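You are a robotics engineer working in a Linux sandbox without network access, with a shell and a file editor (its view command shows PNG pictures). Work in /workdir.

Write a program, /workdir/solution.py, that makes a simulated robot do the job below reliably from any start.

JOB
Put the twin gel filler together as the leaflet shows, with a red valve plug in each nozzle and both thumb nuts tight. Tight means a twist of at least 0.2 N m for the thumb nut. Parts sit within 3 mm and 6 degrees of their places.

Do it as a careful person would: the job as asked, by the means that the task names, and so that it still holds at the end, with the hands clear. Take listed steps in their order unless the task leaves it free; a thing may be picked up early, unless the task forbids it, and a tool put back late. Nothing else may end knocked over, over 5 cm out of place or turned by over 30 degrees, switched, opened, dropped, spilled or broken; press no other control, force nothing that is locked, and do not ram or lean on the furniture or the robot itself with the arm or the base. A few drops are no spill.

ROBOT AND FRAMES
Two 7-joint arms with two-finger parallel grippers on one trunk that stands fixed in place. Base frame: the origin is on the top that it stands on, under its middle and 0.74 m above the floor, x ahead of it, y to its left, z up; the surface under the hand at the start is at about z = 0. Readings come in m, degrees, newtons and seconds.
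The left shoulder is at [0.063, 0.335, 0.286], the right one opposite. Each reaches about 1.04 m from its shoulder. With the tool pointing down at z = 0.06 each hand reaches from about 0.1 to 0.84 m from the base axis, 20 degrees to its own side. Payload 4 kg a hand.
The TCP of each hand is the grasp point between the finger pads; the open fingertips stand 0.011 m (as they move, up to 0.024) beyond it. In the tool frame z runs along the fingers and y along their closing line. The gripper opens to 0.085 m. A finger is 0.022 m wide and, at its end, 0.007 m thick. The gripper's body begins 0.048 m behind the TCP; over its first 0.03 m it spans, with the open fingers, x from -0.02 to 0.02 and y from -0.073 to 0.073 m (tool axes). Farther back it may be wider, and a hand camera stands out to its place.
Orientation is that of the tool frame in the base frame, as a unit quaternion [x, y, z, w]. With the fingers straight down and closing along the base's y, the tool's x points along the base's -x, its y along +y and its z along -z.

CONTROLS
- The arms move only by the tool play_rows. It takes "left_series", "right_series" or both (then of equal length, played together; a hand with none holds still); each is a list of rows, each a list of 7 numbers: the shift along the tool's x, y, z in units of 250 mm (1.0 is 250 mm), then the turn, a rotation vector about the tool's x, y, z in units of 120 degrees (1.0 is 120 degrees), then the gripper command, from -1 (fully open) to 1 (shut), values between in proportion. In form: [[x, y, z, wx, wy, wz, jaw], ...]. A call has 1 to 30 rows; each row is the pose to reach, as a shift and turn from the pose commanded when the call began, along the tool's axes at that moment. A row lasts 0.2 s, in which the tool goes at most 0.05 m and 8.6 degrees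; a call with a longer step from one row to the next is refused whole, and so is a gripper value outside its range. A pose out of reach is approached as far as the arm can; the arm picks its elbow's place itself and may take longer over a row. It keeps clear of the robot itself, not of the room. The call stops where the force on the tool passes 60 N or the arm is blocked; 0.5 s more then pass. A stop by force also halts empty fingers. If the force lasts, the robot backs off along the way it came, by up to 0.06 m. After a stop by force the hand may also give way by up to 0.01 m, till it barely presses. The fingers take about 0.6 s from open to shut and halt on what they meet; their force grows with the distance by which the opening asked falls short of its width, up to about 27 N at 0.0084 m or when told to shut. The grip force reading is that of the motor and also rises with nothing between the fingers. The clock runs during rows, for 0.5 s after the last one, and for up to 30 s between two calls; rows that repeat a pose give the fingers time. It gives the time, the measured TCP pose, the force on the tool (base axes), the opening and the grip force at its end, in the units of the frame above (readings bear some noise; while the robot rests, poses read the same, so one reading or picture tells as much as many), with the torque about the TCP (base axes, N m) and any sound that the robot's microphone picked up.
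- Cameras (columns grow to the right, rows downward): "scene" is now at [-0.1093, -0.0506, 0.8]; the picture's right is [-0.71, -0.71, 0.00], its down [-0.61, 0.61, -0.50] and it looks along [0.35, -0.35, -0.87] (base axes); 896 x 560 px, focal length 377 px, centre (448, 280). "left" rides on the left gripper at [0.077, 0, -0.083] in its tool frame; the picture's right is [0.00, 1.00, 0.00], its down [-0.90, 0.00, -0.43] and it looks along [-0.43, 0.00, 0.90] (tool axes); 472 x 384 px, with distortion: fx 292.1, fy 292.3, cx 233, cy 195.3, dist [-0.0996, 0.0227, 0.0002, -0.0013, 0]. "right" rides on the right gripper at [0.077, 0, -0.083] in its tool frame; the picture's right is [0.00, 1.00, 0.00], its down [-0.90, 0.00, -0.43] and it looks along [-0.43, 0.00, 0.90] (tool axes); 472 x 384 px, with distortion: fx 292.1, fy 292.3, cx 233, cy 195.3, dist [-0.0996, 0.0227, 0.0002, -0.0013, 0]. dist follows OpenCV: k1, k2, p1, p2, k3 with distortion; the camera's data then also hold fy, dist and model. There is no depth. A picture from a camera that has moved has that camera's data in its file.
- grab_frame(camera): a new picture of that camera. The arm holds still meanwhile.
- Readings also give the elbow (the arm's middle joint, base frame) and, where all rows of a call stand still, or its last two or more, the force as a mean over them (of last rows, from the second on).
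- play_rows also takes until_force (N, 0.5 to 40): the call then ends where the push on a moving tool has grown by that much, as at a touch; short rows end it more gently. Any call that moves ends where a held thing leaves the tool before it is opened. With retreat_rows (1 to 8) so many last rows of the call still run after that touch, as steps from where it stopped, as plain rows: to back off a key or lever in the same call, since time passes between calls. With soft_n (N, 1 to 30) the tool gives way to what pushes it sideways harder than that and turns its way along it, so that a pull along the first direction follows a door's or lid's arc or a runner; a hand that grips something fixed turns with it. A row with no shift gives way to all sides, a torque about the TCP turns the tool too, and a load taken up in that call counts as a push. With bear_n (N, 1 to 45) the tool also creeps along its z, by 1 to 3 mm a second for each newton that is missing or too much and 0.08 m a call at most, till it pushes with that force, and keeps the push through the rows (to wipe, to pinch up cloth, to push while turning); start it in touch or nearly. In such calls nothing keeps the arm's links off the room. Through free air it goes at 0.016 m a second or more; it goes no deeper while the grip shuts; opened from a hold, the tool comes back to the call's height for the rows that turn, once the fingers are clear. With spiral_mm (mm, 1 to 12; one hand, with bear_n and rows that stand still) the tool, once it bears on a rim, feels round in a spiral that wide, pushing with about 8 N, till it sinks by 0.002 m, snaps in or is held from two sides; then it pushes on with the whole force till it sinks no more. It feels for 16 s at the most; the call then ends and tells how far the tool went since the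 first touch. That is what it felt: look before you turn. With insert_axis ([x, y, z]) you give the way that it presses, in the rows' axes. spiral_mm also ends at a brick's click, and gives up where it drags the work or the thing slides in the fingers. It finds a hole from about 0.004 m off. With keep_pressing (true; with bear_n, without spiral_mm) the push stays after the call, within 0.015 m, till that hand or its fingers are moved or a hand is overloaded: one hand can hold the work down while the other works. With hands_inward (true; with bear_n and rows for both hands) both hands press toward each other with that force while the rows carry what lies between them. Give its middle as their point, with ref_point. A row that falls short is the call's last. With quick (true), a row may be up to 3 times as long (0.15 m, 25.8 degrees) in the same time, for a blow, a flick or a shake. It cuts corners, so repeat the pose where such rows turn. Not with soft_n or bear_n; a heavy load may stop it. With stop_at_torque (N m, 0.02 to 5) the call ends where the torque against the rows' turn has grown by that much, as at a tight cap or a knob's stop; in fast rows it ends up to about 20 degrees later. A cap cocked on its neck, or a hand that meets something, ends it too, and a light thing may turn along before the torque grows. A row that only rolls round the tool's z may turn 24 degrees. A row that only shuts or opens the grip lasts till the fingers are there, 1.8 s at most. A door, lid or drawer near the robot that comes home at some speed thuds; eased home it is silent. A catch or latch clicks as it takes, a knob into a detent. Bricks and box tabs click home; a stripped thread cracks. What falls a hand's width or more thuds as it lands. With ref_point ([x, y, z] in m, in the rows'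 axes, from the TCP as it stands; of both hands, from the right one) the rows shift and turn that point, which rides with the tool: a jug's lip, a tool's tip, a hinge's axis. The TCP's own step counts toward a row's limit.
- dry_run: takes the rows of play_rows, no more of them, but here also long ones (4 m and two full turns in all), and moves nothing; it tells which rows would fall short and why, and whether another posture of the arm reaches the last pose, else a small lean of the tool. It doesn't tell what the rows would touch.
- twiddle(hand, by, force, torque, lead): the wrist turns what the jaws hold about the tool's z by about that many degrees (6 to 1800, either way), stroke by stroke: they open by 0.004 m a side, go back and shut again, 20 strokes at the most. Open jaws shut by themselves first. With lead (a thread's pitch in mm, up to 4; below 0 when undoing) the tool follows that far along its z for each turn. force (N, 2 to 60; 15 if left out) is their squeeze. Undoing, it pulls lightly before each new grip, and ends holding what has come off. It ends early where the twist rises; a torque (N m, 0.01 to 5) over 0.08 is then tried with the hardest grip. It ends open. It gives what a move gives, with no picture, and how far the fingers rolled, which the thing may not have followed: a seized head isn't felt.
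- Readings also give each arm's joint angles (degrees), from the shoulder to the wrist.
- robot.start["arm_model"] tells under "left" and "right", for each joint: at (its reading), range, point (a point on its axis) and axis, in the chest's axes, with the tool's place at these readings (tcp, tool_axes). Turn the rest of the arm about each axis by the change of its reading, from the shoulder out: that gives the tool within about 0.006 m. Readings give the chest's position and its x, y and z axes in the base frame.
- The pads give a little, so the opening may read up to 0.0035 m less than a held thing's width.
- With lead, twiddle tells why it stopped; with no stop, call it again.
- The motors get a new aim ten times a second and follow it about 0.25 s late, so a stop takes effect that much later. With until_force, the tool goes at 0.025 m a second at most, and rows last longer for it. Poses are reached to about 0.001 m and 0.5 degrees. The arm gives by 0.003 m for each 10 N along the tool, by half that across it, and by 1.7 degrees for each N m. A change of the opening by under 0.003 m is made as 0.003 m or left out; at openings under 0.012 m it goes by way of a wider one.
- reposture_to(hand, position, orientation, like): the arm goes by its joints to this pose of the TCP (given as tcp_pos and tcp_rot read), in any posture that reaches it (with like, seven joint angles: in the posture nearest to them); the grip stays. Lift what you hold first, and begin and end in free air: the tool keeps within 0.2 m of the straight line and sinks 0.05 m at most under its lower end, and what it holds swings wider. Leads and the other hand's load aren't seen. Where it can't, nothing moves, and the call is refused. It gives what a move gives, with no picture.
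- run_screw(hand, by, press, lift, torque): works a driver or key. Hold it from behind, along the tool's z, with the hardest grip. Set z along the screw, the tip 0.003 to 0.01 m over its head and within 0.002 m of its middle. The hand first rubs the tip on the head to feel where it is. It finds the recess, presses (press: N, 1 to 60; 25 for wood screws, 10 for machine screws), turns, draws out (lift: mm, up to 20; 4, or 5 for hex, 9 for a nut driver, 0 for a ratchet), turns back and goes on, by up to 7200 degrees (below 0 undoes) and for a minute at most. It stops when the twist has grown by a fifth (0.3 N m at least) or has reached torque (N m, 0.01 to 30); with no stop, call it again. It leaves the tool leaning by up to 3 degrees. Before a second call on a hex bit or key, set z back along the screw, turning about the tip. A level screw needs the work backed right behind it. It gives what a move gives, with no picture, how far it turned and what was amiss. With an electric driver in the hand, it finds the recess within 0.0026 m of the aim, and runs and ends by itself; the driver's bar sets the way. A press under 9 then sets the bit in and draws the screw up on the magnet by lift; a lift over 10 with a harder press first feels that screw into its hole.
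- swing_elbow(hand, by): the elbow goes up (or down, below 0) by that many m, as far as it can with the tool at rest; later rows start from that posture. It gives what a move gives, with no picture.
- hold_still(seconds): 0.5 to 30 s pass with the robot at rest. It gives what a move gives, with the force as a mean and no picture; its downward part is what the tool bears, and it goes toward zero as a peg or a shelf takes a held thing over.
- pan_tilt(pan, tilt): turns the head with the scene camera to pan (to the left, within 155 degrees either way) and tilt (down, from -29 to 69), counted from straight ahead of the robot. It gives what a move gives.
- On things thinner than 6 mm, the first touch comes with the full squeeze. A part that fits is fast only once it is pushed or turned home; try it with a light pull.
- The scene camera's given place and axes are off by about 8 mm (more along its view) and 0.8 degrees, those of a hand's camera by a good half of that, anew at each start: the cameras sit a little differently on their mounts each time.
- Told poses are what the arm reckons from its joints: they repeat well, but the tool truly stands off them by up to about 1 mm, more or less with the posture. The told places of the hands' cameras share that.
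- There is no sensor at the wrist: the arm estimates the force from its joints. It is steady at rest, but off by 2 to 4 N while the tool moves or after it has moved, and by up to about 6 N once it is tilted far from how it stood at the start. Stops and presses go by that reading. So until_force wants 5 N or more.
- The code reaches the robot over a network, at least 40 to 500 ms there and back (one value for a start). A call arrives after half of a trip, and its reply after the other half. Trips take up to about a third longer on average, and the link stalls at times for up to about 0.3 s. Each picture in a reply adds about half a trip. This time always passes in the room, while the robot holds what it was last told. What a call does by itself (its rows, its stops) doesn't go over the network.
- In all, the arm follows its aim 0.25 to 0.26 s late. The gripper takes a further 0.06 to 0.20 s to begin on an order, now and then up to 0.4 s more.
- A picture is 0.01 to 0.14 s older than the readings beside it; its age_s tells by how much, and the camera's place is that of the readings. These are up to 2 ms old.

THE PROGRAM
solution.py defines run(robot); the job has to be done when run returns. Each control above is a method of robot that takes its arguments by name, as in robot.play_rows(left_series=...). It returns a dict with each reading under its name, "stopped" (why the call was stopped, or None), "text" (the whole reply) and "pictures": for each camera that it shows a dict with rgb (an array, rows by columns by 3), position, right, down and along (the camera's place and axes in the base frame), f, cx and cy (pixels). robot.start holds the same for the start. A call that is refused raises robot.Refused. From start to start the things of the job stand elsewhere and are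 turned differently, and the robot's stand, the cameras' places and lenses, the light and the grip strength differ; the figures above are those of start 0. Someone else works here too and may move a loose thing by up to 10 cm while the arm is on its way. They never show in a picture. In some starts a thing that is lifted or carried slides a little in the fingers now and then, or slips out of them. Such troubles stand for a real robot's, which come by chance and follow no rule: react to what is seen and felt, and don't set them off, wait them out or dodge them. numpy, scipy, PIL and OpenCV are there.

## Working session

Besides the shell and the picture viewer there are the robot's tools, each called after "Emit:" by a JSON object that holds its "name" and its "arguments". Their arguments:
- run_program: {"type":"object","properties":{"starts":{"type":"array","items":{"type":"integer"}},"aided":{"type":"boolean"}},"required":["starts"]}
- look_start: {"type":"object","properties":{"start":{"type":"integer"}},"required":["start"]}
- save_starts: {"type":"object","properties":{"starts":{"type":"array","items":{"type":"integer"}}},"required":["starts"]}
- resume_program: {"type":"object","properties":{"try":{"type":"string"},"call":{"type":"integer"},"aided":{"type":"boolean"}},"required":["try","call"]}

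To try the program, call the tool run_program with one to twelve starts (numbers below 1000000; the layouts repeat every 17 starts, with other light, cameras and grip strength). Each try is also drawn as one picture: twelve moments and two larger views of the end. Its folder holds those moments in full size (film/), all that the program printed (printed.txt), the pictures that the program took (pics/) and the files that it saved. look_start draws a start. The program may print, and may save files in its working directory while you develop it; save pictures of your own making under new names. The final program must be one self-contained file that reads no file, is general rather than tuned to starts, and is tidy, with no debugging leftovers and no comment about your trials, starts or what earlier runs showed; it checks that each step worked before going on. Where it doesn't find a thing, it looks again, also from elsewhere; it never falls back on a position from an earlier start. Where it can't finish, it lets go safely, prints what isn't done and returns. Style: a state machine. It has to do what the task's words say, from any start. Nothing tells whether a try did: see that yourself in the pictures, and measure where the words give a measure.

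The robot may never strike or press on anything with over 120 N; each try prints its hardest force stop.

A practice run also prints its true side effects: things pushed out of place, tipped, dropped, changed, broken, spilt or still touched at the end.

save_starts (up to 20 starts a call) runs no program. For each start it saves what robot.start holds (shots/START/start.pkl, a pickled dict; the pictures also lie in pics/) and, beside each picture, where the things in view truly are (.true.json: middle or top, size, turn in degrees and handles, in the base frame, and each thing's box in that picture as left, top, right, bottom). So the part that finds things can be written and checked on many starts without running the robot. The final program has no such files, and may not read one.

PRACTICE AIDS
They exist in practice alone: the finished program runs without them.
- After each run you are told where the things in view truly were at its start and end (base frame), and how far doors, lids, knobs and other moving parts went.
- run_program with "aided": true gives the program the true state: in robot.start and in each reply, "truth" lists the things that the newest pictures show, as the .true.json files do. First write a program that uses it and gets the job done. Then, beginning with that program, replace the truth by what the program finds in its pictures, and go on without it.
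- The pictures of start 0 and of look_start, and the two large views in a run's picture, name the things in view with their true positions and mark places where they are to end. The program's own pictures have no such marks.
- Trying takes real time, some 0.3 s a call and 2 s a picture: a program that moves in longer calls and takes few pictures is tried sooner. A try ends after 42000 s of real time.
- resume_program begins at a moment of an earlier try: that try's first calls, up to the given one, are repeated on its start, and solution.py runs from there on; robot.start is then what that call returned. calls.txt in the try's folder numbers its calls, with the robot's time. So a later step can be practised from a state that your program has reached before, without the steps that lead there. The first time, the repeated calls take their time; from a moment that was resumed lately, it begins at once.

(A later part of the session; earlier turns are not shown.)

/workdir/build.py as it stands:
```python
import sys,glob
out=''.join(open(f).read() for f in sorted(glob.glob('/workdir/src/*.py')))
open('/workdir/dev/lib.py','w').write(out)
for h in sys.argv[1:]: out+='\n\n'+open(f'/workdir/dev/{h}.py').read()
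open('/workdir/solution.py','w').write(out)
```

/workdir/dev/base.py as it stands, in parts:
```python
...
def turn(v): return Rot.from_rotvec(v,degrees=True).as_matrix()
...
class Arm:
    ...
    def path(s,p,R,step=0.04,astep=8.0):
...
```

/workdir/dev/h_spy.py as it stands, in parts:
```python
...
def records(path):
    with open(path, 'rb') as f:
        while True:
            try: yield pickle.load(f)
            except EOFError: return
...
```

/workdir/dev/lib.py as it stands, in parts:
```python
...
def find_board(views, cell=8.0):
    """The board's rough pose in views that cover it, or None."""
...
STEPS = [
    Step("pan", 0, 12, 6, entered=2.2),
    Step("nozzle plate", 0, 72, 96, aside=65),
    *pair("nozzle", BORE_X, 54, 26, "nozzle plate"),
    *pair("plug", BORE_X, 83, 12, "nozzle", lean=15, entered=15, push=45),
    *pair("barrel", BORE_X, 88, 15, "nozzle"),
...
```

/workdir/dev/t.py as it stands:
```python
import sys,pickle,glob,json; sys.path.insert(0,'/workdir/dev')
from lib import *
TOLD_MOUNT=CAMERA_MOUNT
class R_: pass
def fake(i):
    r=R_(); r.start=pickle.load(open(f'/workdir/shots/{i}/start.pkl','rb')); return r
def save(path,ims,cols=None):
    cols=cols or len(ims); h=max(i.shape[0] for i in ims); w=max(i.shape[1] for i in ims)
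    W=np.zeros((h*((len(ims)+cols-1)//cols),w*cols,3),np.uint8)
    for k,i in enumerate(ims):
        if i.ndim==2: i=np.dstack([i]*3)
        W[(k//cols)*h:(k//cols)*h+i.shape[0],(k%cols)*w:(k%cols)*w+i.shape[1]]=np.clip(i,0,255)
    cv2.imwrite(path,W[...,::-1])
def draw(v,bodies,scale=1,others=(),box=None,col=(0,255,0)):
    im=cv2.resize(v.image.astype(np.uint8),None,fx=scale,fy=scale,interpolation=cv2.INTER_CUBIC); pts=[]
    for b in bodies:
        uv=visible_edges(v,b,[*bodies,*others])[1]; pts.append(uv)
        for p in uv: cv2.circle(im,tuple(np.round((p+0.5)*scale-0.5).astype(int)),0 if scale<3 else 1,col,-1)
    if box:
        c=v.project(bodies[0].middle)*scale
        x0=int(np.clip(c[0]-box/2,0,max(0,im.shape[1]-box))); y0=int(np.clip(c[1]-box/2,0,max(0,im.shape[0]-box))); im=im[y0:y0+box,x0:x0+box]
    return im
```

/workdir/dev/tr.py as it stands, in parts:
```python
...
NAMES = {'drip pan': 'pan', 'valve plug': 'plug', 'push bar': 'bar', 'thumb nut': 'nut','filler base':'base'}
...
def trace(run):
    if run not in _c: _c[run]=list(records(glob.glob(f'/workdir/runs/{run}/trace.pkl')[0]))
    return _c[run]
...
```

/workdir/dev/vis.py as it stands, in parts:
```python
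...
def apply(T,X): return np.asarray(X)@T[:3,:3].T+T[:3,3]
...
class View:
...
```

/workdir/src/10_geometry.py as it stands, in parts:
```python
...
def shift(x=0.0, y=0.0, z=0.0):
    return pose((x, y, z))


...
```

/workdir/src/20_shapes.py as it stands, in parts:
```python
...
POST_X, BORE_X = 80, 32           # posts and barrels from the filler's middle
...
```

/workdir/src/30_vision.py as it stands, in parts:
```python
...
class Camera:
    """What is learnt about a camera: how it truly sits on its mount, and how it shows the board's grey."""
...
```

View /workdir/runs/039_start111/film.png

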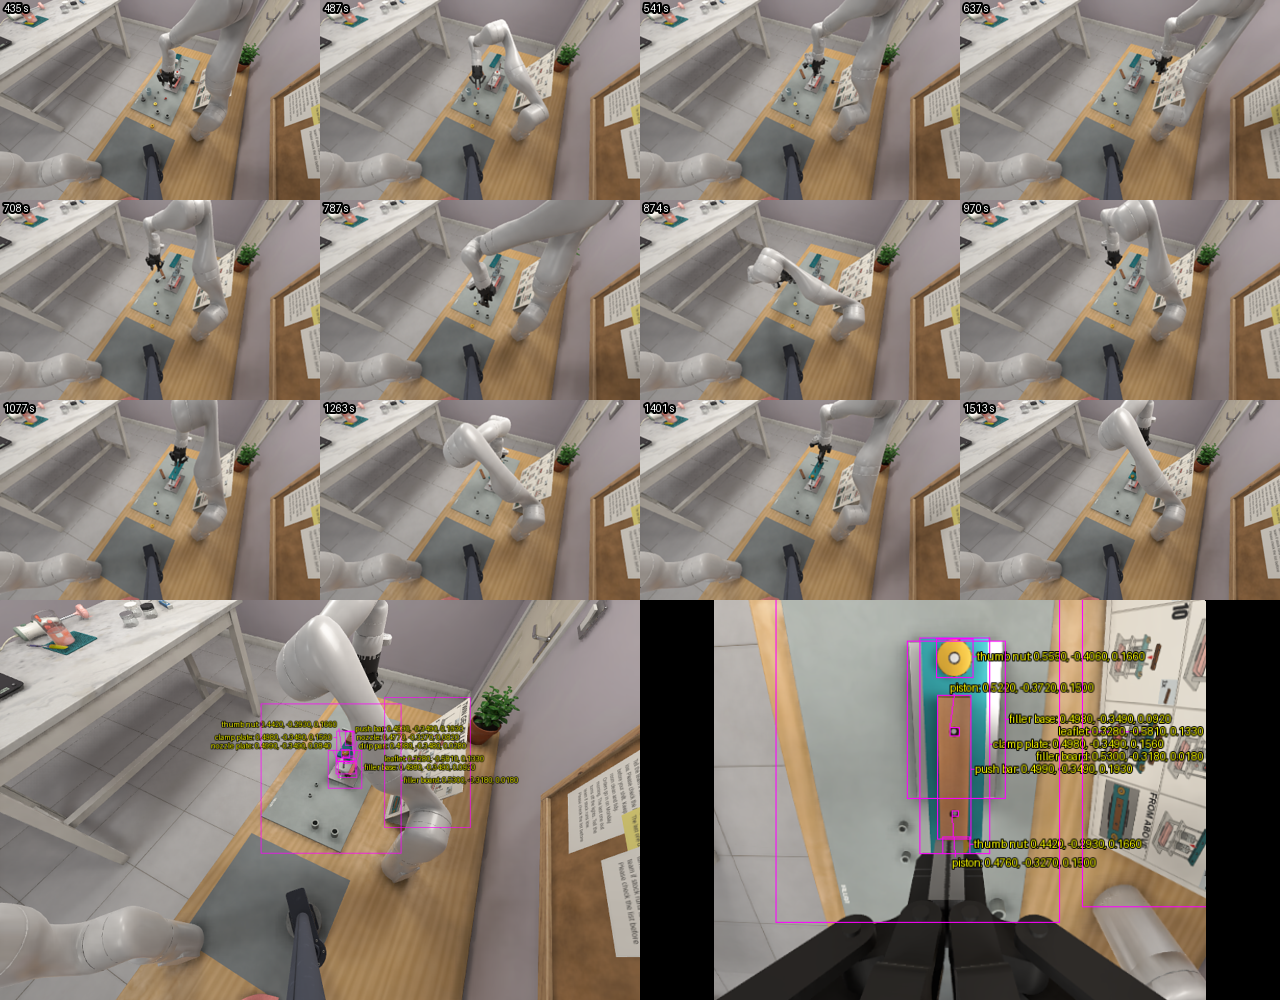

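Emit:
{"name": "run_program", "arguments": {"starts": [121,122,123,124,125,126,127,128,129,130,131,132], "aided": true}}

```text
start 121: the program ran to its end; ended at 847 s after 547 calls; force stops 0; side effects: none; picture: runs/040_start121/film.png
truly, at the start (base frame, m): drip pan middle [0.667, 0.489, 0.014], turned 32.0 degrees; nozzle plate middle [0.658, 0.679, 0.022], turned -135.0 degrees; nozzle middle [0.363, 0.221, 0.029], turned 95.0 degrees; valve plug middle [0.339, 0.6, 0.018], turned -10.0 degrees; barrel middle [0.401, 0.371, 0.036], turned -173.0 degrees; piston middle [0.597, 0.385, 0.047], turned -123.0 degrees; nozzle middle [0.167, 0.247, 0.021], turned 155.0 degrees; valve plug middle [0.437, 0.264, 0.01], turned 62.0 degrees; barrel middle [0.224, 0.425, 0.036], turned -176.0 degrees; piston middle [0.347, 0.29, 0.055], turned 130.0 degrees; clamp plate middle [0.599, 0.737, 0.022], turned -135.0 degrees; push bar middle [0.263, 0.515, 0.015], turned -17.0 degrees; thumb nut middle [0.294, 0.167, 0.006], turned -55.0 degrees; thumb nut middle [0.307, 0.11, 0.006], turned -158.0 degrees; filler base middle [0.492, 0.498, 0.092], turned -135.0 degrees; filler board middle [0.46, 0.53, 0.018], turned -135.0 degrees
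truly, at the end (base frame, m): drip pan middle [0.492, 0.5, 0.028], turned 44.0 degrees; nozzle plate middle [0.491, 0.499, 0.084], turned -135.0 degrees; nozzle middle [0.469, 0.477, 0.082], turned -129.0 degrees; piston middle [0.515, 0.522, 0.15], turned 125.0 degrees; clamp plate middle [0.492, 0.499, 0.156], turned -135.0 degrees; push bar middle [0.492, 0.499, 0.193], turned 45.0 degrees; thumb nut middle [0.434, 0.443, 0.166], turned -159.0 degrees; thumb nut middle [0.548, 0.556, 0.166], turned -136.0 degrees; filler base middle [0.491, 0.499, 0.092], turned -135.0 degrees; filler board middle [0.46, 0.531, 0.018], turned -135.0 degrees; leaflet middle [0.713, 0.247, 0.133], turned -137.0 degrees
pan: it stopped 3 mm short
pan: in place
nozzle plate: in place
nozzle: in place
nozzle: in place
plug: in place
plug: in place
barrel: in place
barrel: in place
piston: in place
piston: in place
clamp plate: in place
nut: in place
nut: set down for a better grasp
nut: in place
bar: in place
The filler is put together.

start 122: the program ran to its end; ended at 874 s after 546 calls; force stops 0; side effects: none; picture: runs/040_start122/film.png
truly, at the start (base frame, m): drip pan middle [0.591, -0.611, 0.016], turned 177.0 degrees; nozzle plate middle [0.644, -0.481, 0.022], turned 135.0 degrees; nozzle middle [0.162, -0.061, 0.021], turned -137.0 degrees; valve plug middle [0.559, -0.188, 0.018], turned -161.0 degrees; barrel middle [0.354, -0.198, 0.036], turned 135.0 degrees; piston middle [0.403, -0.382, 0.055], turned -70.0 degrees; nozzle middle [0.22, -0.267, 0.021], turned 135.0 degrees; valve plug middle [0.145, -0.117, 0.01], turned 169.0 degrees; barrel middle [0.272, -0.207, 0.036], turned 104.0 degrees; piston middle [0.199, 0.008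, 0.047], turned -33.0 degrees; clamp plate middle [0.702, -0.422, 0.022], turned 135.0 degrees; push bar middle [0.477, -0.112, 0.015], turned 154.0 degrees; thumb nut middle [0.207, -0.099, 0.014], turned -22.0 degrees; thumb nut middle [0.32, 0.069, 0.01], turned 93.0 degrees; leaflet middle [0.257, -0.597, 0.133], turned 132.0 degrees; filler base middle [0.463, -0.314, 0.092], turned 135.0 degrees
truly, at the end (base frame, m): drip pan middle [0.463, -0.315, 0.028], turned 135.0 degrees; nozzle plate middle [0.464, -0.315, 0.084], turned 135.0 degrees; valve plug middle [0.487, -0.338, 0.101], turned -153.0 degrees; barrel middle [0.487, -0.338, 0.124], turned 129.0 degrees; piston middle [0.442, -0.293, 0.15], turned -63.0 degrees; piston middle [0.487, -0.338, 0.15], turned -40.0 degrees; clamp plate middle [0.464, -0.315, 0.156], turned 135.0 degrees; push bar middle [0.464, -0.316, 0.193], turned 135.0 degrees; thumb nut middle [0.52, -0.371, 0.166], turned 6.0 degrees; thumb nut middle [0.407, -0.257, 0.166], turned -47.0 degrees; filler base middle [0.464, -0.314, 0.092], turned 135.0 degrees; filler board middle [0.495, -0.283, 0.018], turned 135.0 degrees; leaflet middle [0.257, -0.597, 0.133], turned 132.0 degrees
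pan: in place
nozzle plate: in place
nozzle: in place
nozzle: in place
plug: in place
plug: in place
barrel: in place
barrel: in place
piston: in place
piston: in place
clamp plate: in place
nut: the grasp missed
nut: in place
nut: in place
bar: in place
The filler is put together.

start 123: the program ran to its end; ended at 1079 s after 525 calls; force stops 0; side effects: none; picture: runs/040_start123/film.png
truly, at the start (base frame, m): drip pan middle [0.668, -0.662, 0.016], turned -151.0 degrees; nozzle plate middle [0.679, -0.516, 0.022], turned 135.0 degrees; nozzle middle [0.144, -0.194, 0.021], turned -52.0 degrees; valve plug middle [0.733, -0.31, 0.018], turned -176.0 degrees; barrel middle [0.304, -0.354, 0.028], turned -127.0 degrees; piston middle [0.157, -0.101, 0.047], turned -158.0 degrees; nozzle middle [0.249, -0.245, 0.029], turned -73.0 degrees; valve plug middle [0.311, -0.291, 0.018], turned -177.0 degrees; barrel middle [0.296, 0.005, 0.028], turned -84.0 degrees; piston middle [0.335, -0.147, 0.055], turned 172.0 degrees; clamp plate middle [0.738, -0.457, 0.022], turned 135.0 degrees; push bar middle [0.501, -0.08, 0.015], turned -8.0 degrees; thumb nut middle [0.4, -0.21, 0.014], turned 71.0 degrees; thumb nut middle [0.364, -0.066, 0.014], turned -46.0 degrees; leaflet middle [0.259, -0.595, 0.133], turned 151.0 degrees; filler base middle [0.499, -0.35, 0.092], turned 135.0 degrees
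truly, at the end (base frame, m): drip pan middle [0.5, -0.348, 0.028], turned 135.0 degrees; nozzle plate middle [0.499, -0.35, 0.084], turned 135.0 degrees; valve plug middle [0.523, -0.373, 0.101], turned -180.0 degrees; barrel middle [0.476, -0.327, 0.124], turned -128.0 degrees; piston middle [0.477, -0.327, 0.15], turned -162.0 degrees; valve plug middle [0.477, -0.327, 0.101], turned -176.0 degrees; barrel middle [0.522, -0.373, 0.124], turned -77.0 degrees; piston middle [0.522, -0.373, 0.15], turned 168.0 degrees; clamp plate middle [0.499, -0.35, 0.156], turned 135.0 degrees; push bar middle [0.5, -0.35, 0.193], turned -45.0 degrees; thumb nut middle [0.556, -0.406, 0.166], turned 95.0 degrees; thumb nut middle [0.443, -0.293, 0.166], turned -135.0 degrees; filler base middle [0.499, -0.349, 0.092], turned 135.0 degrees; filler board middle [0.531, -0.318, 0.018], turned 135.0 degrees; leaflet middle [0.259, -0.595, 0.133], turned 151.0 degrees
pan: in place
nozzle plate: in place
nozzle: in place
nozzle: in place
plug: in place
plug: in place
barrel: in place
barrel: in place
piston: in place
piston: in place
clamp plate: in place
nut: in place
nut: in place
bar: in place
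The filler is put together.

start 124: the program ran to its end; ended at 1043 s after 607 calls; force stops 0; side effects: none; picture: runs/040_start124/film.png
truly, at the start (base frame, m): drip pan middle [0.511, -0.537, 0.015], turned 129.0 degrees; nozzle plate middle [0.679, -0.516, 0.022], turned 135.0 degrees; nozzle middle [0.4, -0.012, 0.029], turned -149.0 degrees; valve plug middle [0.649, -0.244, 0.018], turned 28.0 degrees; barrel middle [0.407, -0.452, 0.032], turned -36.0 degrees; piston middle [0.318, -0.414, 0.03], turned -68.0 degrees; nozzle middle [0.268, -0.173, 0.029], turned 116.0 degrees; valve plug middle [0.335, -0.245, 0.018], turned 104.0 degrees; barrel middle [0.254, -0.318, 0.028], turned 43.0 degrees; piston middle [0.321, -0.134, 0.055], turned -35.0 degrees; clamp plate middle [0.738, -0.457, 0.022], turned 135.0 degrees; push bar middle [0.551, -0.16, 0.015], turned 51.0 degrees; thumb nut middle [0.195, -0.228, 0.01], turned -1.0 degrees; thumb nut middle [0.252, -0.075, 0.011], turned 44.0 degrees; leaflet middle [0.266, -0.53, 0.133], turned 137.0 degrees; filler base middle [0.499, -0.35, 0.092], turned 135.0 degrees
truly, at the end (base frame, m): drip pan middle [0.499, -0.35, 0.028], turned 135.0 degrees; nozzle plate middle [0.499, -0.349, 0.084], turned 135.0 degrees; nozzle middle [0.522, -0.372, 0.082], turned -143.0 degrees; valve plug middle [0.477, -0.327, 0.101], turned 27.0 degrees; piston middle [0.477, -0.327, 0.15], turned 168.0 degrees; nozzle middle [0.477, -0.327, 0.082], turned 90.0 degrees; valve plug middle [0.522, -0.372, 0.101], turned 63.0 degrees; piston middle [0.522, -0.372, 0.15], turned -28.0 degrees; clamp plate middle [0.499, -0.35, 0.156], turned 135.0 degrees; push bar middle [0.499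, -0.35, 0.193], turned -45.0 degrees; thumb nut middle [0.443, -0.293, 0.166], turned -132.0 degrees; thumb nut middle [0.556, -0.406, 0.166], turned 47.0 degrees; filler base middle [0.499, -0.349, 0.092], turned 135.0 degrees; filler board middle [0.531, -0.318, 0.018], turned 135.0 degrees; leaflet middle [0.266, -0.53, 0.133], turned 137.0 degrees
pan: it slipped out of the fingers
pan: it stopped 5 mm short
pan: in place
nozzle plate: in place
nozzle: in place
nozzle: in place
plug: in place
plug: in place
barrel: in place
barrel: in place
piston: in place
piston: set down for a better grasp
piston: in place
clamp plate: in place
nut: in place
nut: set down for a better grasp
nut: in place
bar: in place
The filler is put together.

start 125: the program ran to its end; ended at 949 s after 607 calls; force stops 0; side effects: none; picture: runs/040_start125/film.png
truly, at the start (base frame, m): drip pan middle [0.574, -0.568, 0.016], turned 171.0 degrees; nozzle plate middle [0.679, -0.516, 0.022], turned 135.0 degrees; nozzle middle [0.33, -0.085, 0.029], turned 170.0 degrees; valve plug middle [0.482, -0.162, 0.018], turned 53.0 degrees; barrel middle [0.315, -0.305, 0.036], turned -171.0 degrees; piston middle [0.464, -0.457, 0.055], turned -125.0 degrees; nozzle middle [0.474, -0.08, 0.029], turned -86.0 degrees; valve plug middle [0.368, -0.179, 0.018], turned -42.0 degrees; barrel middle [0.166, -0.103, 0.028], turned -10.0 degrees; piston middle [0.155, -0.215, 0.047], turned 4.0 degrees; clamp plate middle [0.738, -0.457, 0.022], turned 135.0 degrees; push bar middle [0.792, -0.367, 0.015], turned -165.0 degrees; thumb nut middle [0.306, -0.176, 0.014], turned -11.0 degrees; thumb nut middle [0.43, -0.146, 0.014], turned -72.0 degrees; leaflet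 middle [0.269, -0.599, 0.133], turned 124.0 degrees; filler base middle [0.499, -0.35, 0.092], turned 135.0 degrees
truly, at the end (base frame, m): drip pan middle [0.5, -0.349, 0.028], turned 135.0 degrees; nozzle plate middle [0.5, -0.35, 0.084], turned 135.0 degrees; nozzle middle [0.477, -0.328, 0.082], turned 157.0 degrees; valve plug middle [0.478, -0.328, 0.101], turned 34.0 degrees; barrel middle [0.522, -0.372, 0.124], turned -139.0 degrees; piston middle [0.522, -0.372, 0.15], turned -126.0 degrees; nozzle middle [0.522, -0.372, 0.082], turned -53.0 degrees; valve plug middle [0.522, -0.372, 0.101], turned -47.0 degrees; piston middle [0.477, -0.328, 0.15], turned 3.0 degrees; clamp plate middle [0.499, -0.35, 0.156], turned 135.0 degrees; push bar middle [0.5, -0.351, 0.193], turned 136.0 degrees; thumb nut middle [0.443, -0.293, 0.166], turned -120.0 degrees; thumb nut middle [0.556, -0.406, 0.166], turned -39.0 degrees; filler base middle [0.499, -0.349, 0.092], turned 135.0 degrees; filler board middle [0.531, -0.318, 0.018], turned 135.0 degrees; leaflet middle [0.269, -0.599, 0.133], turned 124.0 degrees
pan: it lies on a rail
pan: it stopped 5 mm short
pan: in place
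nozzle plate: it slipped out of the fingers
nozzle plate: in place
nozzle: in place
nozzle: in place
plug: in place
plug: in place
barrel: in place
barrel: in place
piston: in place
piston: in place
clamp plate: it slipped out of the fingers
clamp plate: in place
nut: in place
nut: in place
bar: it stopped 11 mm short
bar: in place
The filler is put together.

start 126: the program ran to its end; ended at 1001 s after 598 calls; force stops 0; side effects: none; picture: runs/040_start126/film.png
truly, at the start (base frame, m): drip pan middle [0.618, -0.653, 0.015], turned -100.0 degrees; nozzle plate middle [0.679, -0.516, 0.022], turned 135.0 degrees; nozzle middle [0.197, -0.128, 0.021], turned -50.0 degrees; valve plug middle [0.677, -0.293, 0.018], turned -118.0 degrees; barrel middle [0.39, -0.399, 0.036], turned 101.0 degrees; piston middle [0.281, -0.411, 0.011], turned 153.0 degrees; nozzle middle [0.144, -0.197, 0.021], turned -29.0 degrees; valve plug middle [0.257, -0.226, 0.018], turned 168.0 degrees; barrel middle [0.363, 0.002, 0.036], turned 90.0 degrees; piston middle [0.443, -0.116, 0.055], turned 167.0 degrees; clamp plate middle [0.738, -0.457, 0.022], turned 135.0 degrees; push bar middle [0.501, -0.535, 0.013], turned 41.0 degrees; thumb nut middle [0.302, -0.165, 0.014], turned -167.0 degrees; thumb nut middle [0.24, -0.031, 0.006], turned -61.0 degrees; leaflet middle [0.244, -0.586, 0.133], turned 132.0 degrees; filler base middle [0.499, -0.35, 0.092], turned 135.0 degrees
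truly, at the end (base frame, m): drip pan middle [0.5, -0.349, 0.028], turned -45.0 degrees; nozzle plate middle [0.499, -0.35, 0.084], turned 135.0 degrees; valve plug middle [0.523, -0.373, 0.101], turned -125.0 degrees; piston middle [0.476, -0.328, 0.15], turned 146.0 degrees; nozzle middle [0.476, -0.328, 0.082], turned -57.0 degrees; piston middle [0.522, -0.373, 0.15], turned 127.0 degrees; clamp plate middle [0.498, -0.35, 0.156], turned 135.0 degrees; push bar middle [0.499, -0.351, 0.193], turned -44.0 degrees; thumb nut middle [0.442, -0.293, 0.166], turned 83.0 degrees; thumb nut middle [0.555, -0.406, 0.166], turned -53.0 degrees; filler base middle [0.499, -0.35, 0.092], turned 135.0 degrees; filler board middle [0.531, -0.318, 0.018], turned 135.0 degrees; leaflet middle [0.244, -0.586, 0.133], turned 132.0 degrees
pan: in place
nozzle plate: in place
nozzle: in place
nozzle: in place
plug: in place
plug: in place
barrel: in place
barrel: in place
piston: in place
piston: laid on its side for a better grasp
piston: set down for a better grasp
piston: in place
clamp plate: in place
nut: in place
nut: in place
bar: the grasp missed
bar: in place
The filler is put together.

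start 127: the program ran to its end; ended at 1006 s after 620 calls; force stops 0; side effects: none; picture: runs/040_start127/film.png
truly, at the start (base frame, m): drip pan middle [0.562, -0.59, 0.014], turned -34.0 degrees; nozzle plate middle [0.679, -0.516, 0.022], turned 135.0 degrees; nozzle middle [0.219, -0.068, 0.021], turned -62.0 degrees; valve plug middle [0.599, -0.237, 0.018], turned -17.0 degrees; barrel middle [0.389, -0.233, 0.036], turned 135.0 degrees; piston middle [0.357, -0.417, 0.047], turned 44.0 degrees; nozzle middle [0.326, 0.018, 0.021], turned 85.0 degrees; valve plug middle [0.233, -0.29, 0.01], turned 171.0 degrees; barrel middle [0.166, -0.139, 0.028], turned 169.0 degrees; piston middle [0.231, 0.011, 0.011], turned -133.0 degrees; clamp plate middle [0.738, -0.457, 0.022], turned 135.0 degrees; push bar middle [0.52, -0.099, 0.015], turned 108.0 degrees; thumb nut middle [0.444, -0.046, 0.014], turned 9.0 degrees; thumb nut middle [0.354, -0.157, 0.014], turned 125.0 degrees; filler base middle [0.499, -0.35, 0.092], turned 135.0 degrees; leaflet middle [0.307, -0.586, 0.133], turned 131.0 degrees
truly, at the end (base frame, m): drip pan middle [0.499, -0.35, 0.028], turned -45.0 degrees; nozzle plate middle [0.499, -0.349, 0.084], turned 135.0 degrees; nozzle middle [0.477, -0.327, 0.082], turned -61.0 degrees; valve plug middle [0.522, -0.372, 0.101], turned -10.0 degrees; barrel middle [0.522, -0.372, 0.124], turned 127.0 degrees; piston middle [0.522, -0.372, 0.15], turned 49.0 degrees; piston middle [0.477, -0.327, 0.15], turned -171.0 degrees; clamp plate middle [0.499, -0.35, 0.156], turned 135.0 degrees; push bar middle [0.499, -0.35, 0.193], turned -45.0 degrees; thumb nut middle [0.442, -0.293, 0.166], turned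 -33.0 degrees; thumb nut middle [0.555, -0.406, 0.166], turned 97.0 degrees; filler base middle [0.499, -0.35, 0.092], turned 135.0 degrees; filler board middle [0.53, -0.318, 0.018], turned 135.0 degrees; leaflet middle [0.307, -0.586, 0.133], turned 131.0 degrees
pan: in place
nozzle plate: in place
nozzle: in place
nozzle: in place
plug: in place
plug: laid on its side for a better grasp
plug: set down for a better grasp
plug: in place
barrel: in place
barrel: in place
piston: in place
piston: set down for a better grasp
piston: in place
clamp plate: in place
nut: in place
nut: in place
bar: in place
The filler is put together.

start 128: the program ran to its end; ended at 925 s after 546 calls; force stops 0; side effects: none; picture: runs/040_start128/film.png
truly, at the start (base frame, m): drip pan middle [0.649, -0.643, 0.016], turned -32.0 degrees; nozzle plate middle [0.679, -0.516, 0.022], turned 135.0 degrees; nozzle middle [0.156, -0.158, 0.021], turned -107.0 degrees; valve plug middle [0.554, -0.221, 0.018], turned 163.0 degrees; barrel middle [0.408, -0.397, 0.036], turned 168.0 degrees; piston middle [0.427, -0.516, 0.034], turned -71.0 degrees; nozzle middle [0.272, -0.236, 0.029], turned -9.0 degrees; valve plug middle [0.34, -0.271, 0.018], turned 56.0 degrees; barrel middle [0.464, -0.117, 0.036], turned 20.0 degrees; piston middle [0.425, -0.059, 0.055], turned 18.0 degrees; clamp plate middle [0.738, -0.457, 0.022], turned 135.0 degrees; push bar middle [0.624, -0.285, 0.015], turned 179.0 degrees; thumb nut middle [0.355, -0.133, 0.014], turned -97.0 degrees; thumb nut middle [0.203, -0.063, 0.006], turned 29.0 degrees; leaflet middle [0.328, -0.581, 0.133], turned 140.0 degrees; filler base middle [0.499, -0.35, 0.092], turned 135.0 degrees
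truly, at the end (base frame, m): drip pan middle [0.499, -0.349, 0.028], turned -45.0 degrees; nozzle plate middle [0.499, -0.35, 0.084], turned 135.0 degrees; valve plug middle [0.523, -0.373, 0.101], turned 173.0 degrees; barrel middle [0.522, -0.373, 0.124], turned 173.0 degrees; piston middle [0.477, -0.327, 0.15], turned -26.0 degrees; valve plug middle [0.478, -0.327, 0.101], turned 15.0 degrees; barrel middle [0.477, -0.327, 0.124], turned 45.0 degrees; piston middle [0.522, -0.373, 0.15], turned 15.0 degrees; clamp plate middle [0.498, -0.35, 0.156], turned 135.0 degrees; push bar middle [0.499, -0.35, 0.193], turned 135.0 degrees; thumb nut middle [0.442, -0.293, 0.166], turned -136.0 degrees; thumb nut middle [0.555, -0.406, 0.166], turned 39.0 degrees; filler base middle [0.499, -0.35, 0.092], turned 135.0 degrees; filler board middle [0.53, -0.318, 0.018], turned 135.0 degrees; leaflet middle [0.328, -0.581, 0.133], turned 140.0 degrees
pan: in place
nozzle plate: in place
nozzle: in place
nozzle: in place
plug: in place
plug: in place
barrel: in place
barrel: in place
piston: in place
piston: set down for a better grasp
piston: in place
clamp plate: in place
nut: in place
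nut: in place
bar: in place
The filler is put together.

start 129: the program ran to its end; ended at 1049 s after 673 calls; force stops 0; side effects: none; picture: runs/040_start129/film.png
truly, at the start (base frame, m): drip pan middle [0.692, 0.525, 0.015], turned -49.0 degrees; nozzle plate middle [0.658, 0.679, 0.022], turned -135.0 degrees; nozzle middle [0.242, 0.361, 0.029], turned 122.0 degrees; valve plug middle [0.468, 0.709, 0.018], turned 142.0 degrees; barrel middle [0.375, 0.389, 0.036], turned -135.0 degrees; piston middle [0.549, 0.344, 0.047], turned -164.0 degrees; nozzle middle [0.342, 0.192, 0.029], turned 133.0 degrees; valve plug middle [0.224, 0.469, 0.018], turned 110.0 degrees; barrel middle [0.195, 0.228, 0.028], turned 80.0 degrees; clamp plate middle [0.599, 0.737, 0.022], turned -135.0 degrees; push bar middle [0.365, 0.546, 0.015], turned -152.0 degrees; thumb nut middle [0.163, 0.301, 0.01], turned 61.0 degrees; thumb nut middle [0.261, 0.448, 0.014], turned 161.0 degrees; filler base middle [0.492, 0.498, 0.092], turned -135.0 degrees; filler board middle [0.46, 0.53, 0.018], turned -135.0 degrees; leaflet middle [0.699, 0.22, 0.133], turned -122.0 degrees
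truly, at the end (base frame, m): drip pan middle [0.491, 0.5, 0.028], turned -136.0 degrees; nozzle plate middle [0.491, 0.498, 0.084], turned -135.0 degrees; nozzle middle [0.469, 0.476, 0.082], turned 135.0 degrees; piston middle [0.515, 0.521, 0.15], turned -161.0 degrees; clamp plate middle [0.491, 0.499, 0.156], turned -135.0 degrees; push bar middle [0.492, 0.498, 0.193], turned -135.0 degrees; thumb nut middle [0.548, 0.555, 0.166], turned 68.0 degrees; thumb nut middle [0.434, 0.443, 0.166], turned 81.0 degrees; filler base middle [0.491, 0.499, 0.092], turned -135.0 degrees; filler board middle [0.46, 0.53, 0.018], turned -135.0 degrees; leaflet middle [0.699, 0.22, 0.133], turned -122.0 degrees
pan: in place
nozzle plate: it stopped 5 mm short
nozzle plate: in place
nozzle: in place
nozzle: the grasp missed
nozzle: laid on its side for a better grasp
nozzle: set down for a better grasp
nozzle: in place
plug: in place
plug: set down for a better grasp
plug: in place
barrel: in place
barrel: in place
piston: in place
piston: in place
clamp plate: in place
nut: set down for a better grasp
nut: it stopped 12 mm short
nut: in place
nut: set down for a better grasp
nut: in place
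bar: in place
The filler is put together.

start 130: the program ran to its end; ended at 952 s after 641 calls; force stops 0; side effects: none; picture: runs/040_start130/film.png
truly, at the start (base frame, m): drip pan middle [0.604, -0.543, 0.016], turned -47.0 degrees; nozzle plate middle [0.679, -0.516, 0.022], turned 135.0 degrees; nozzle middle [0.188, -0.249, 0.021], turned -174.0 degrees; valve plug middle [0.501, -0.185, 0.018], turned 47.0 degrees; barrel middle [0.295, -0.353, 0.028], turned -3.0 degrees; piston middle [0.348, -0.401, 0.047], turned -78.0 degrees; nozzle middle [0.279, -0.237, 0.029], turned -9.0 degrees; valve plug middle [0.311, -0.089, 0.018], turned -58.0 degrees; barrel middle [0.371, -0.11, 0.036], turned 72.0 degrees; piston middle [0.125, -0.179, 0.047], turned -63.0 degrees; clamp plate middle [0.738, -0.457, 0.022], turned 135.0 degrees; push bar middle [0.632, -0.297, 0.015], turned 148.0 degrees; thumb nut middle [0.451, -0.114, 0.014], turned -101.0 degrees; thumb nut middle [0.187, -0.154, 0.014], turned -125.0 degrees; leaflet middle [0.267, -0.594, 0.133], turned 132.0 degrees; filler base middle [0.499, -0.35, 0.092], turned 135.0 degrees
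truly, at the end (base frame, m): drip pan middle [0.499, -0.35, 0.028], turned -45.0 degrees; nozzle plate middle [0.498, -0.349, 0.084], turned 135.0 degrees; nozzle middle [0.476, -0.327, 0.082], turned 155.0 degrees; valve plug middle [0.477, -0.327, 0.101], turned 46.0 degrees; barrel middle [0.476, -0.327, 0.124], turned -3.0 degrees; piston middle [0.522, -0.372, 0.15], turned -82.0 degrees; valve plug middle [0.522, -0.372, 0.101], turned -52.0 degrees; barrel middle [0.522, -0.372, 0.124], turned 63.0 degrees; piston middle [0.476, -0.327, 0.15], turned -60.0 degrees; clamp plate middle [0.498, -0.349, 0.156], turned 135.0 degrees; push bar middle [0.499, -0.349, 0.193], turned 135.0 degrees; thumb nut middle [0.555, -0.406, 0.166], turned -102.0 degrees; thumb nut middle [0.442, -0.293, 0.166], turned 148.0 degrees; filler base middle [0.499, -0.35, 0.092], turned 135.0 degrees; filler board middle [0.531, -0.318, 0.018], turned 135.0 degrees; leaflet middle [0.267, -0.594, 0.133], turned 132.0 degrees
pan: it slipped out of the fingers
pan: in place
nozzle plate: in place
nozzle: it can't be put in place as it is held
nozzle: put down to be taken anew
nozzle: in place
nozzle: in place
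plug: it slipped out of the fingers
plug: in place
plug: laid on its side for a better grasp
plug: set down for a better grasp
plug: in place
barrel: in place
barrel: in place
piston: in place
piston: in place
clamp plate: in place
nut: in place
nut: it slipped out of the fingers
nut: in place
bar: in place
The filler is put together.

start 131: the program ran to its end; ended at 1171 s after 570 calls; force stops 0; side effects: none; picture: runs/040_start131/film.png
truly, at the start (base frame, m): drip pan middle [0.673, -0.655, 0.016], turned -17.0 degrees; nozzle plate middle [0.679, -0.516, 0.022], turned 135.0 degrees; nozzle middle [0.381, -0.202, 0.029], turned 133.0 degrees; valve plug middle [0.496, -0.073, 0.018], turned 46.0 degrees; barrel middle [0.337, -0.385, 0.028], turned -170.0 degrees; piston middle [0.405, -0.46, 0.047], turned -30.0 degrees; nozzle middle [0.233, -0.061, 0.021], turned 118.0 degrees; valve plug middle [0.184, -0.158, 0.018], turned 31.0 degrees; barrel middle [0.467, -0.129, 0.036], turned -80.0 degrees; piston middle [0.255, 0.042, 0.011], turned 76.0 degrees; clamp plate middle [0.738, -0.457, 0.022], turned 135.0 degrees; push bar middle [0.68, -0.29, 0.015], turned -48.0 degrees; thumb nut middle [0.239, -0.298, 0.006], turned 40.0 degrees; thumb nut middle [0.354, -0.056, 0.014], turned -142.0 degrees; leaflet middle [0.292, -0.605, 0.133], turned 126.0 degrees; filler board middle [0.53, -0.318, 0.018], turned 135.0 degrees
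truly, at the end (base frame, m): drip pan middle [0.499, -0.349, 0.028], turned -45.0 degrees; nozzle plate middle [0.498, -0.349, 0.084], turned 135.0 degrees; nozzle middle [0.476, -0.327, 0.082], turned 137.0 degrees; valve plug middle [0.522, -0.371, 0.101], turned 60.0 degrees; piston middle [0.522, -0.372, 0.15], turned -29.0 degrees; barrel middle [0.521, -0.372, 0.124], turned -78.0 degrees; piston middle [0.476, -0.327, 0.15], turned 122.0 degrees; clamp plate middle [0.498, -0.35, 0.156], turned 135.0 degrees; push bar middle [0.499, -0.35, 0.193], turned -44.0 degrees; thumb nut middle [0.442, -0.293, 0.166], turned -12.0 degrees; thumb nut middle [0.555, -0.406, 0.166], turned -120.0 degrees; filler base middle [0.498, -0.349, 0.092], turned 135.0 degrees; filler board middle [0.53, -0.318, 0.018], turned 135.0 degrees; leaflet middle [0.292, -0.605, 0.133], turned 126.0 degrees
pan: in place
nozzle plate: in place
nozzle: in place
nozzle: in place
plug: in place
plug: set down for a better grasp
plug: in place
barrel: in place
barrel: in place
piston: in place
piston: set down for a better grasp
piston: in place
clamp plate: in place
nut: in place
nut: set down for a better grasp
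nut: in place
bar: in place
The filler is put together.

start 132: the program ran to its end; ended at 984 s after 585 calls; force stops 0; side effects: none; picture: runs/040_start132/film.png
truly, at the start (base frame, m): drip pan middle [0.651, -0.65, 0.016], turned 110.0 degrees; nozzle plate middle [0.679, -0.516, 0.022], turned 135.0 degrees; nozzle middle [0.18, -0.091, 0.021], turned -114.0 degrees; valve plug middle [0.495, -0.481, 0.018], turned 18.0 degrees; barrel middle [0.325, -0.303, 0.036], turned 95.0 degrees; piston middle [0.332, -0.457, 0.011], turned 171.0 degrees; nozzle middle [0.442, -0.059, 0.029], turned -80.0 degrees; valve plug middle [0.211, -0.238, 0.01], turned 36.0 degrees; barrel middle [0.182, -0.19, 0.036], turned -160.0 degrees; piston middle [0.342, 0.054, 0.047], turned 33.0 degrees; clamp plate middle [0.738, -0.457, 0.022], turned 135.0 degrees; push bar middle [0.629, -0.282, 0.015], turned -48.0 degrees; thumb nut middle [0.274, -0.003, 0.006], turned 56.0 degrees; thumb nut middle [0.223, -0.142, 0.014], turned -81.0 degrees; leaflet middle [0.284, -0.622, 0.133], turned 131.0 degrees; filler base middle [0.499, -0.35, 0.092], turned 135.0 degrees
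truly, at the end (base frame, m): drip pan middle [0.499, -0.349, 0.028], turned 135.0 degrees; nozzle plate middle [0.499, -0.35, 0.084], turned 136.0 degrees; nozzle middle [0.476, -0.328, 0.082], turned -124.0 degrees; barrel middle [0.522, -0.372, 0.124], turned 47.0 degrees; piston middle [0.476, -0.328, 0.15], turned 101.0 degrees; nozzle middle [0.522, -0.372, 0.082], turned -101.0 degrees; piston middle [0.522, -0.372, 0.15], turned 33.0 degrees; clamp plate middle [0.499, -0.35, 0.156], turned 135.0 degrees; push bar middle [0.499, -0.35, 0.193], turned -44.0 degrees; thumb nut middle [0.556, -0.406, 0.166], turned 77.0 degrees; thumb nut middle [0.442, -0.293, 0.166], turned -129.0 degrees; filler base middle [0.499, -0.35, 0.092], turned 135.0 degrees; filler board middle [0.531, -0.318, 0.018], turned 135.0 degrees; leaflet middle [0.284, -0.622, 0.133], turned 131.0 degrees
pan: in place
nozzle plate: in place
nozzle: in place
nozzle: in place
plug: in place
plug: set down for a better grasp
plug: in place
barrel: in place
barrel: in place
piston: in place
piston: laid on its side for a better grasp
piston: set down for a better grasp
piston: in place
clamp plate: in place
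nut: in place
nut: in place
bar: in place
The filler is put together.
```

```bash
cd /workdir && cp -r src dev/src_040 && cd dev && cat > audit.py <<'EOF'
from tr import *
import os
np.set_printoptions(precision=1,suppress=True,linewidth=220)
WANT={'pan':(0,20),'nozzle plate':(0,76),'nozzle':(BORE_X,74),'plug':(BORE_X,93),'barrel':(BORE_X,116),'piston':(BORE_X,142),'clamp plate':(0,148),'nut':(POST_X,158),'bar':(0,185)}
for d in sorted(glob.glob(f'/workdir/runs/{sys.argv[1]}_*')):
    run=os.path.basename(d); R=list(records(d+'/trace.pkl')); st=R[0]['start']
    Bi=inv(find_board([View(st['pictures']['scene'],Camera())]))
    state=''; notes=[]; ey=-999; F=0; last={}; tq=[]; done=0; rep=0
    for r in R:
        if 'state' in r:
            state=r['state']
            if state=='advance': done+=1
        elif 'refused' in r: notes.append(f"{r['n']}refused")
        elif 'reply' in r:
            o=r['reply']
            if r['call']=='grab_frame':
                T=o.get('truth') or []; b=[t for t in T if t['name']=='filler base']
                if b:
                    B=inv(shift(*1000*np.array(b[0]['centre'][:2]),8)@turn(z=b[0]['yaw']))
                    for t in T:
                        k=NAMES.get(t['name'],t['name'])
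                        if k in WANT and done>max(i for i,s in enumerate(STEPS) if s.kind==k)-(k=='bar'):
                            p=apply(B,1000*np.array(t['centre'])); sd=np.sign(p[0]) if WANT[k][0] else 0
                            last[k,sd]=(norm(p-(sd*WANT[k][0],0,WANT[k][1])),t['tilt'])
            else:
                rep+=r['call']=='reposture_to'
                ey=max(ey,*(apply(Bi,1000*np.array(o[s+'_elbow']))[1] for s in('left','right')))
                F=max(F,*(norm(o[s+'_contact_force']) for s in('left','right')))
                if 'blocked' in (o['stopped'] or ''): notes.append(f"{r['n']}{state}:{o['stopped'][28:90]}")
                if state=='tighten': tq.append(max(o['left_torque'][2],o['right_torque'][2]))
    w=max(last,key=lambda k:last[k][0])
    print(run[4:],'parts',len(last),'worst',w[0],round(last[w][0],1),'tilt',max(min(v[1],180-v[1]) for v in last.values()),'elbow y',round(ey),'F',round(F),'twist',round(max(tq,default=0),2),'repostures',rep,*notes)
EOF
python3 audit.py 040
```

```text
start121 parts 14 worst plug 1.7 tilt 0 elbow y 324 F 46 twist 0.29 repostures 0
start122 parts 14 worst bar 2.0 tilt 0 elbow y 383 F 48 twist 0.63 repostures 0
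start123 parts 14 worst plug 1.9 tilt 0 elbow y 361 F 44 twist 0.37 repostures 0
start124 parts 14 worst bar 1.4 tilt 0 elbow y 371 F 7 twist 0.46 repostures 0
start125 parts 14 worst plug 2.3 tilt 0 elbow y 380 F 48 twist 0.28 repostures 1
start126 parts 14 worst plug 1.4 tilt 0 elbow y 358 F 47 twist 0.58 repostures 0
start127 parts 14 worst plug 1.5 tilt 0 elbow y 455 F 46 twist 0.31 repostures 1
start128 parts 14 worst plug 1.7 tilt 0 elbow y 380 F 47 twist 0.41 repostures 0
start129 parts 14 worst plug 2.1 tilt 0 elbow y 333 F 47 twist 0.4 repostures 0
start130 parts 14 worst nozzle plate 1.4 tilt 0 elbow y 389 F 46 twist 0.43 repostures 1
start131 parts 14 worst plug 1.7 tilt 1 elbow y 401 F 25 twist 0.31 repostures 0
start132 parts 14 worst plug 1.5 tilt 0 elbow y 379 F 21 twist 0.42 repostures 0
```

```bash
cd /workdir && ls && ls src dev && wc -l src/*.py && python3 build.py && awk 'length>120 {print FILENAME": "FNR": "length}' solution.py && python3 -m pyflakes solution.py 2>&1 | head
```

```text
build.py
dev
pics
runs
shots
solution.py
src
start0
dev:
a1.py
a2.py
a3.py
a4.py
a5.py
a6.py
a7.py
audit.py
base.py
cache_035_start105.pkl
cache_035_start108.pkl
cal.py
dbg.py
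det.py
det2.py
dims.py
e1.py
ed.py
elbows.pkl
grip.py
h_mech.py
h_nut.py
h_spy.py
h_survey.py
h_x.py
hue.py
hue2.py
lay.py
layouts.py
leaf.py
leaflet.png
lib.py
m13.py
m15.pkl
n1.py
off.py
p1.py
p10.py
p11.py
p12.py
p13.py
p14.py
p2.py
p3.py
p4.py
p5.py
p6.py
p7.py
p8.py
p9.py
plantest.py
prof.py
q1.py
q10.py
q11.py
q12.py
q13.py
q14.py
q15.py
q16.py
q2.out
q2.pkl
q2.py
q3.py
q4.py
q5.py
q6.py
q7.py
q8.py
q9.py
resume.json
rt.py
s0.txt
s1.png
s1.txt
s2.png
s3.png
sfm.py
sheet.py
sock.py
solution_035.py
src_036
src_040
src_before_tidy
stock.py
sv.py
t.py
tb.py
tr.py
vis.py
x.png

src:
00_head.py
10_geometry.py
20_shapes.py
30_vision.py
40_finding.py
50_arm.py
60_planner.py
65_grasps.py
70_job.py
     7 src/00_head.py
   101 src/10_geometry.py
   290 src/20_shapes.py
   185 src/30_vision.py
   353 src/40_finding.py
   179 src/50_arm.py
   151 src/60_planner.py
   211 src/65_grasps.py
   633 src/70_job.py
  2110 total
python3.13: No module named pyflakes
```

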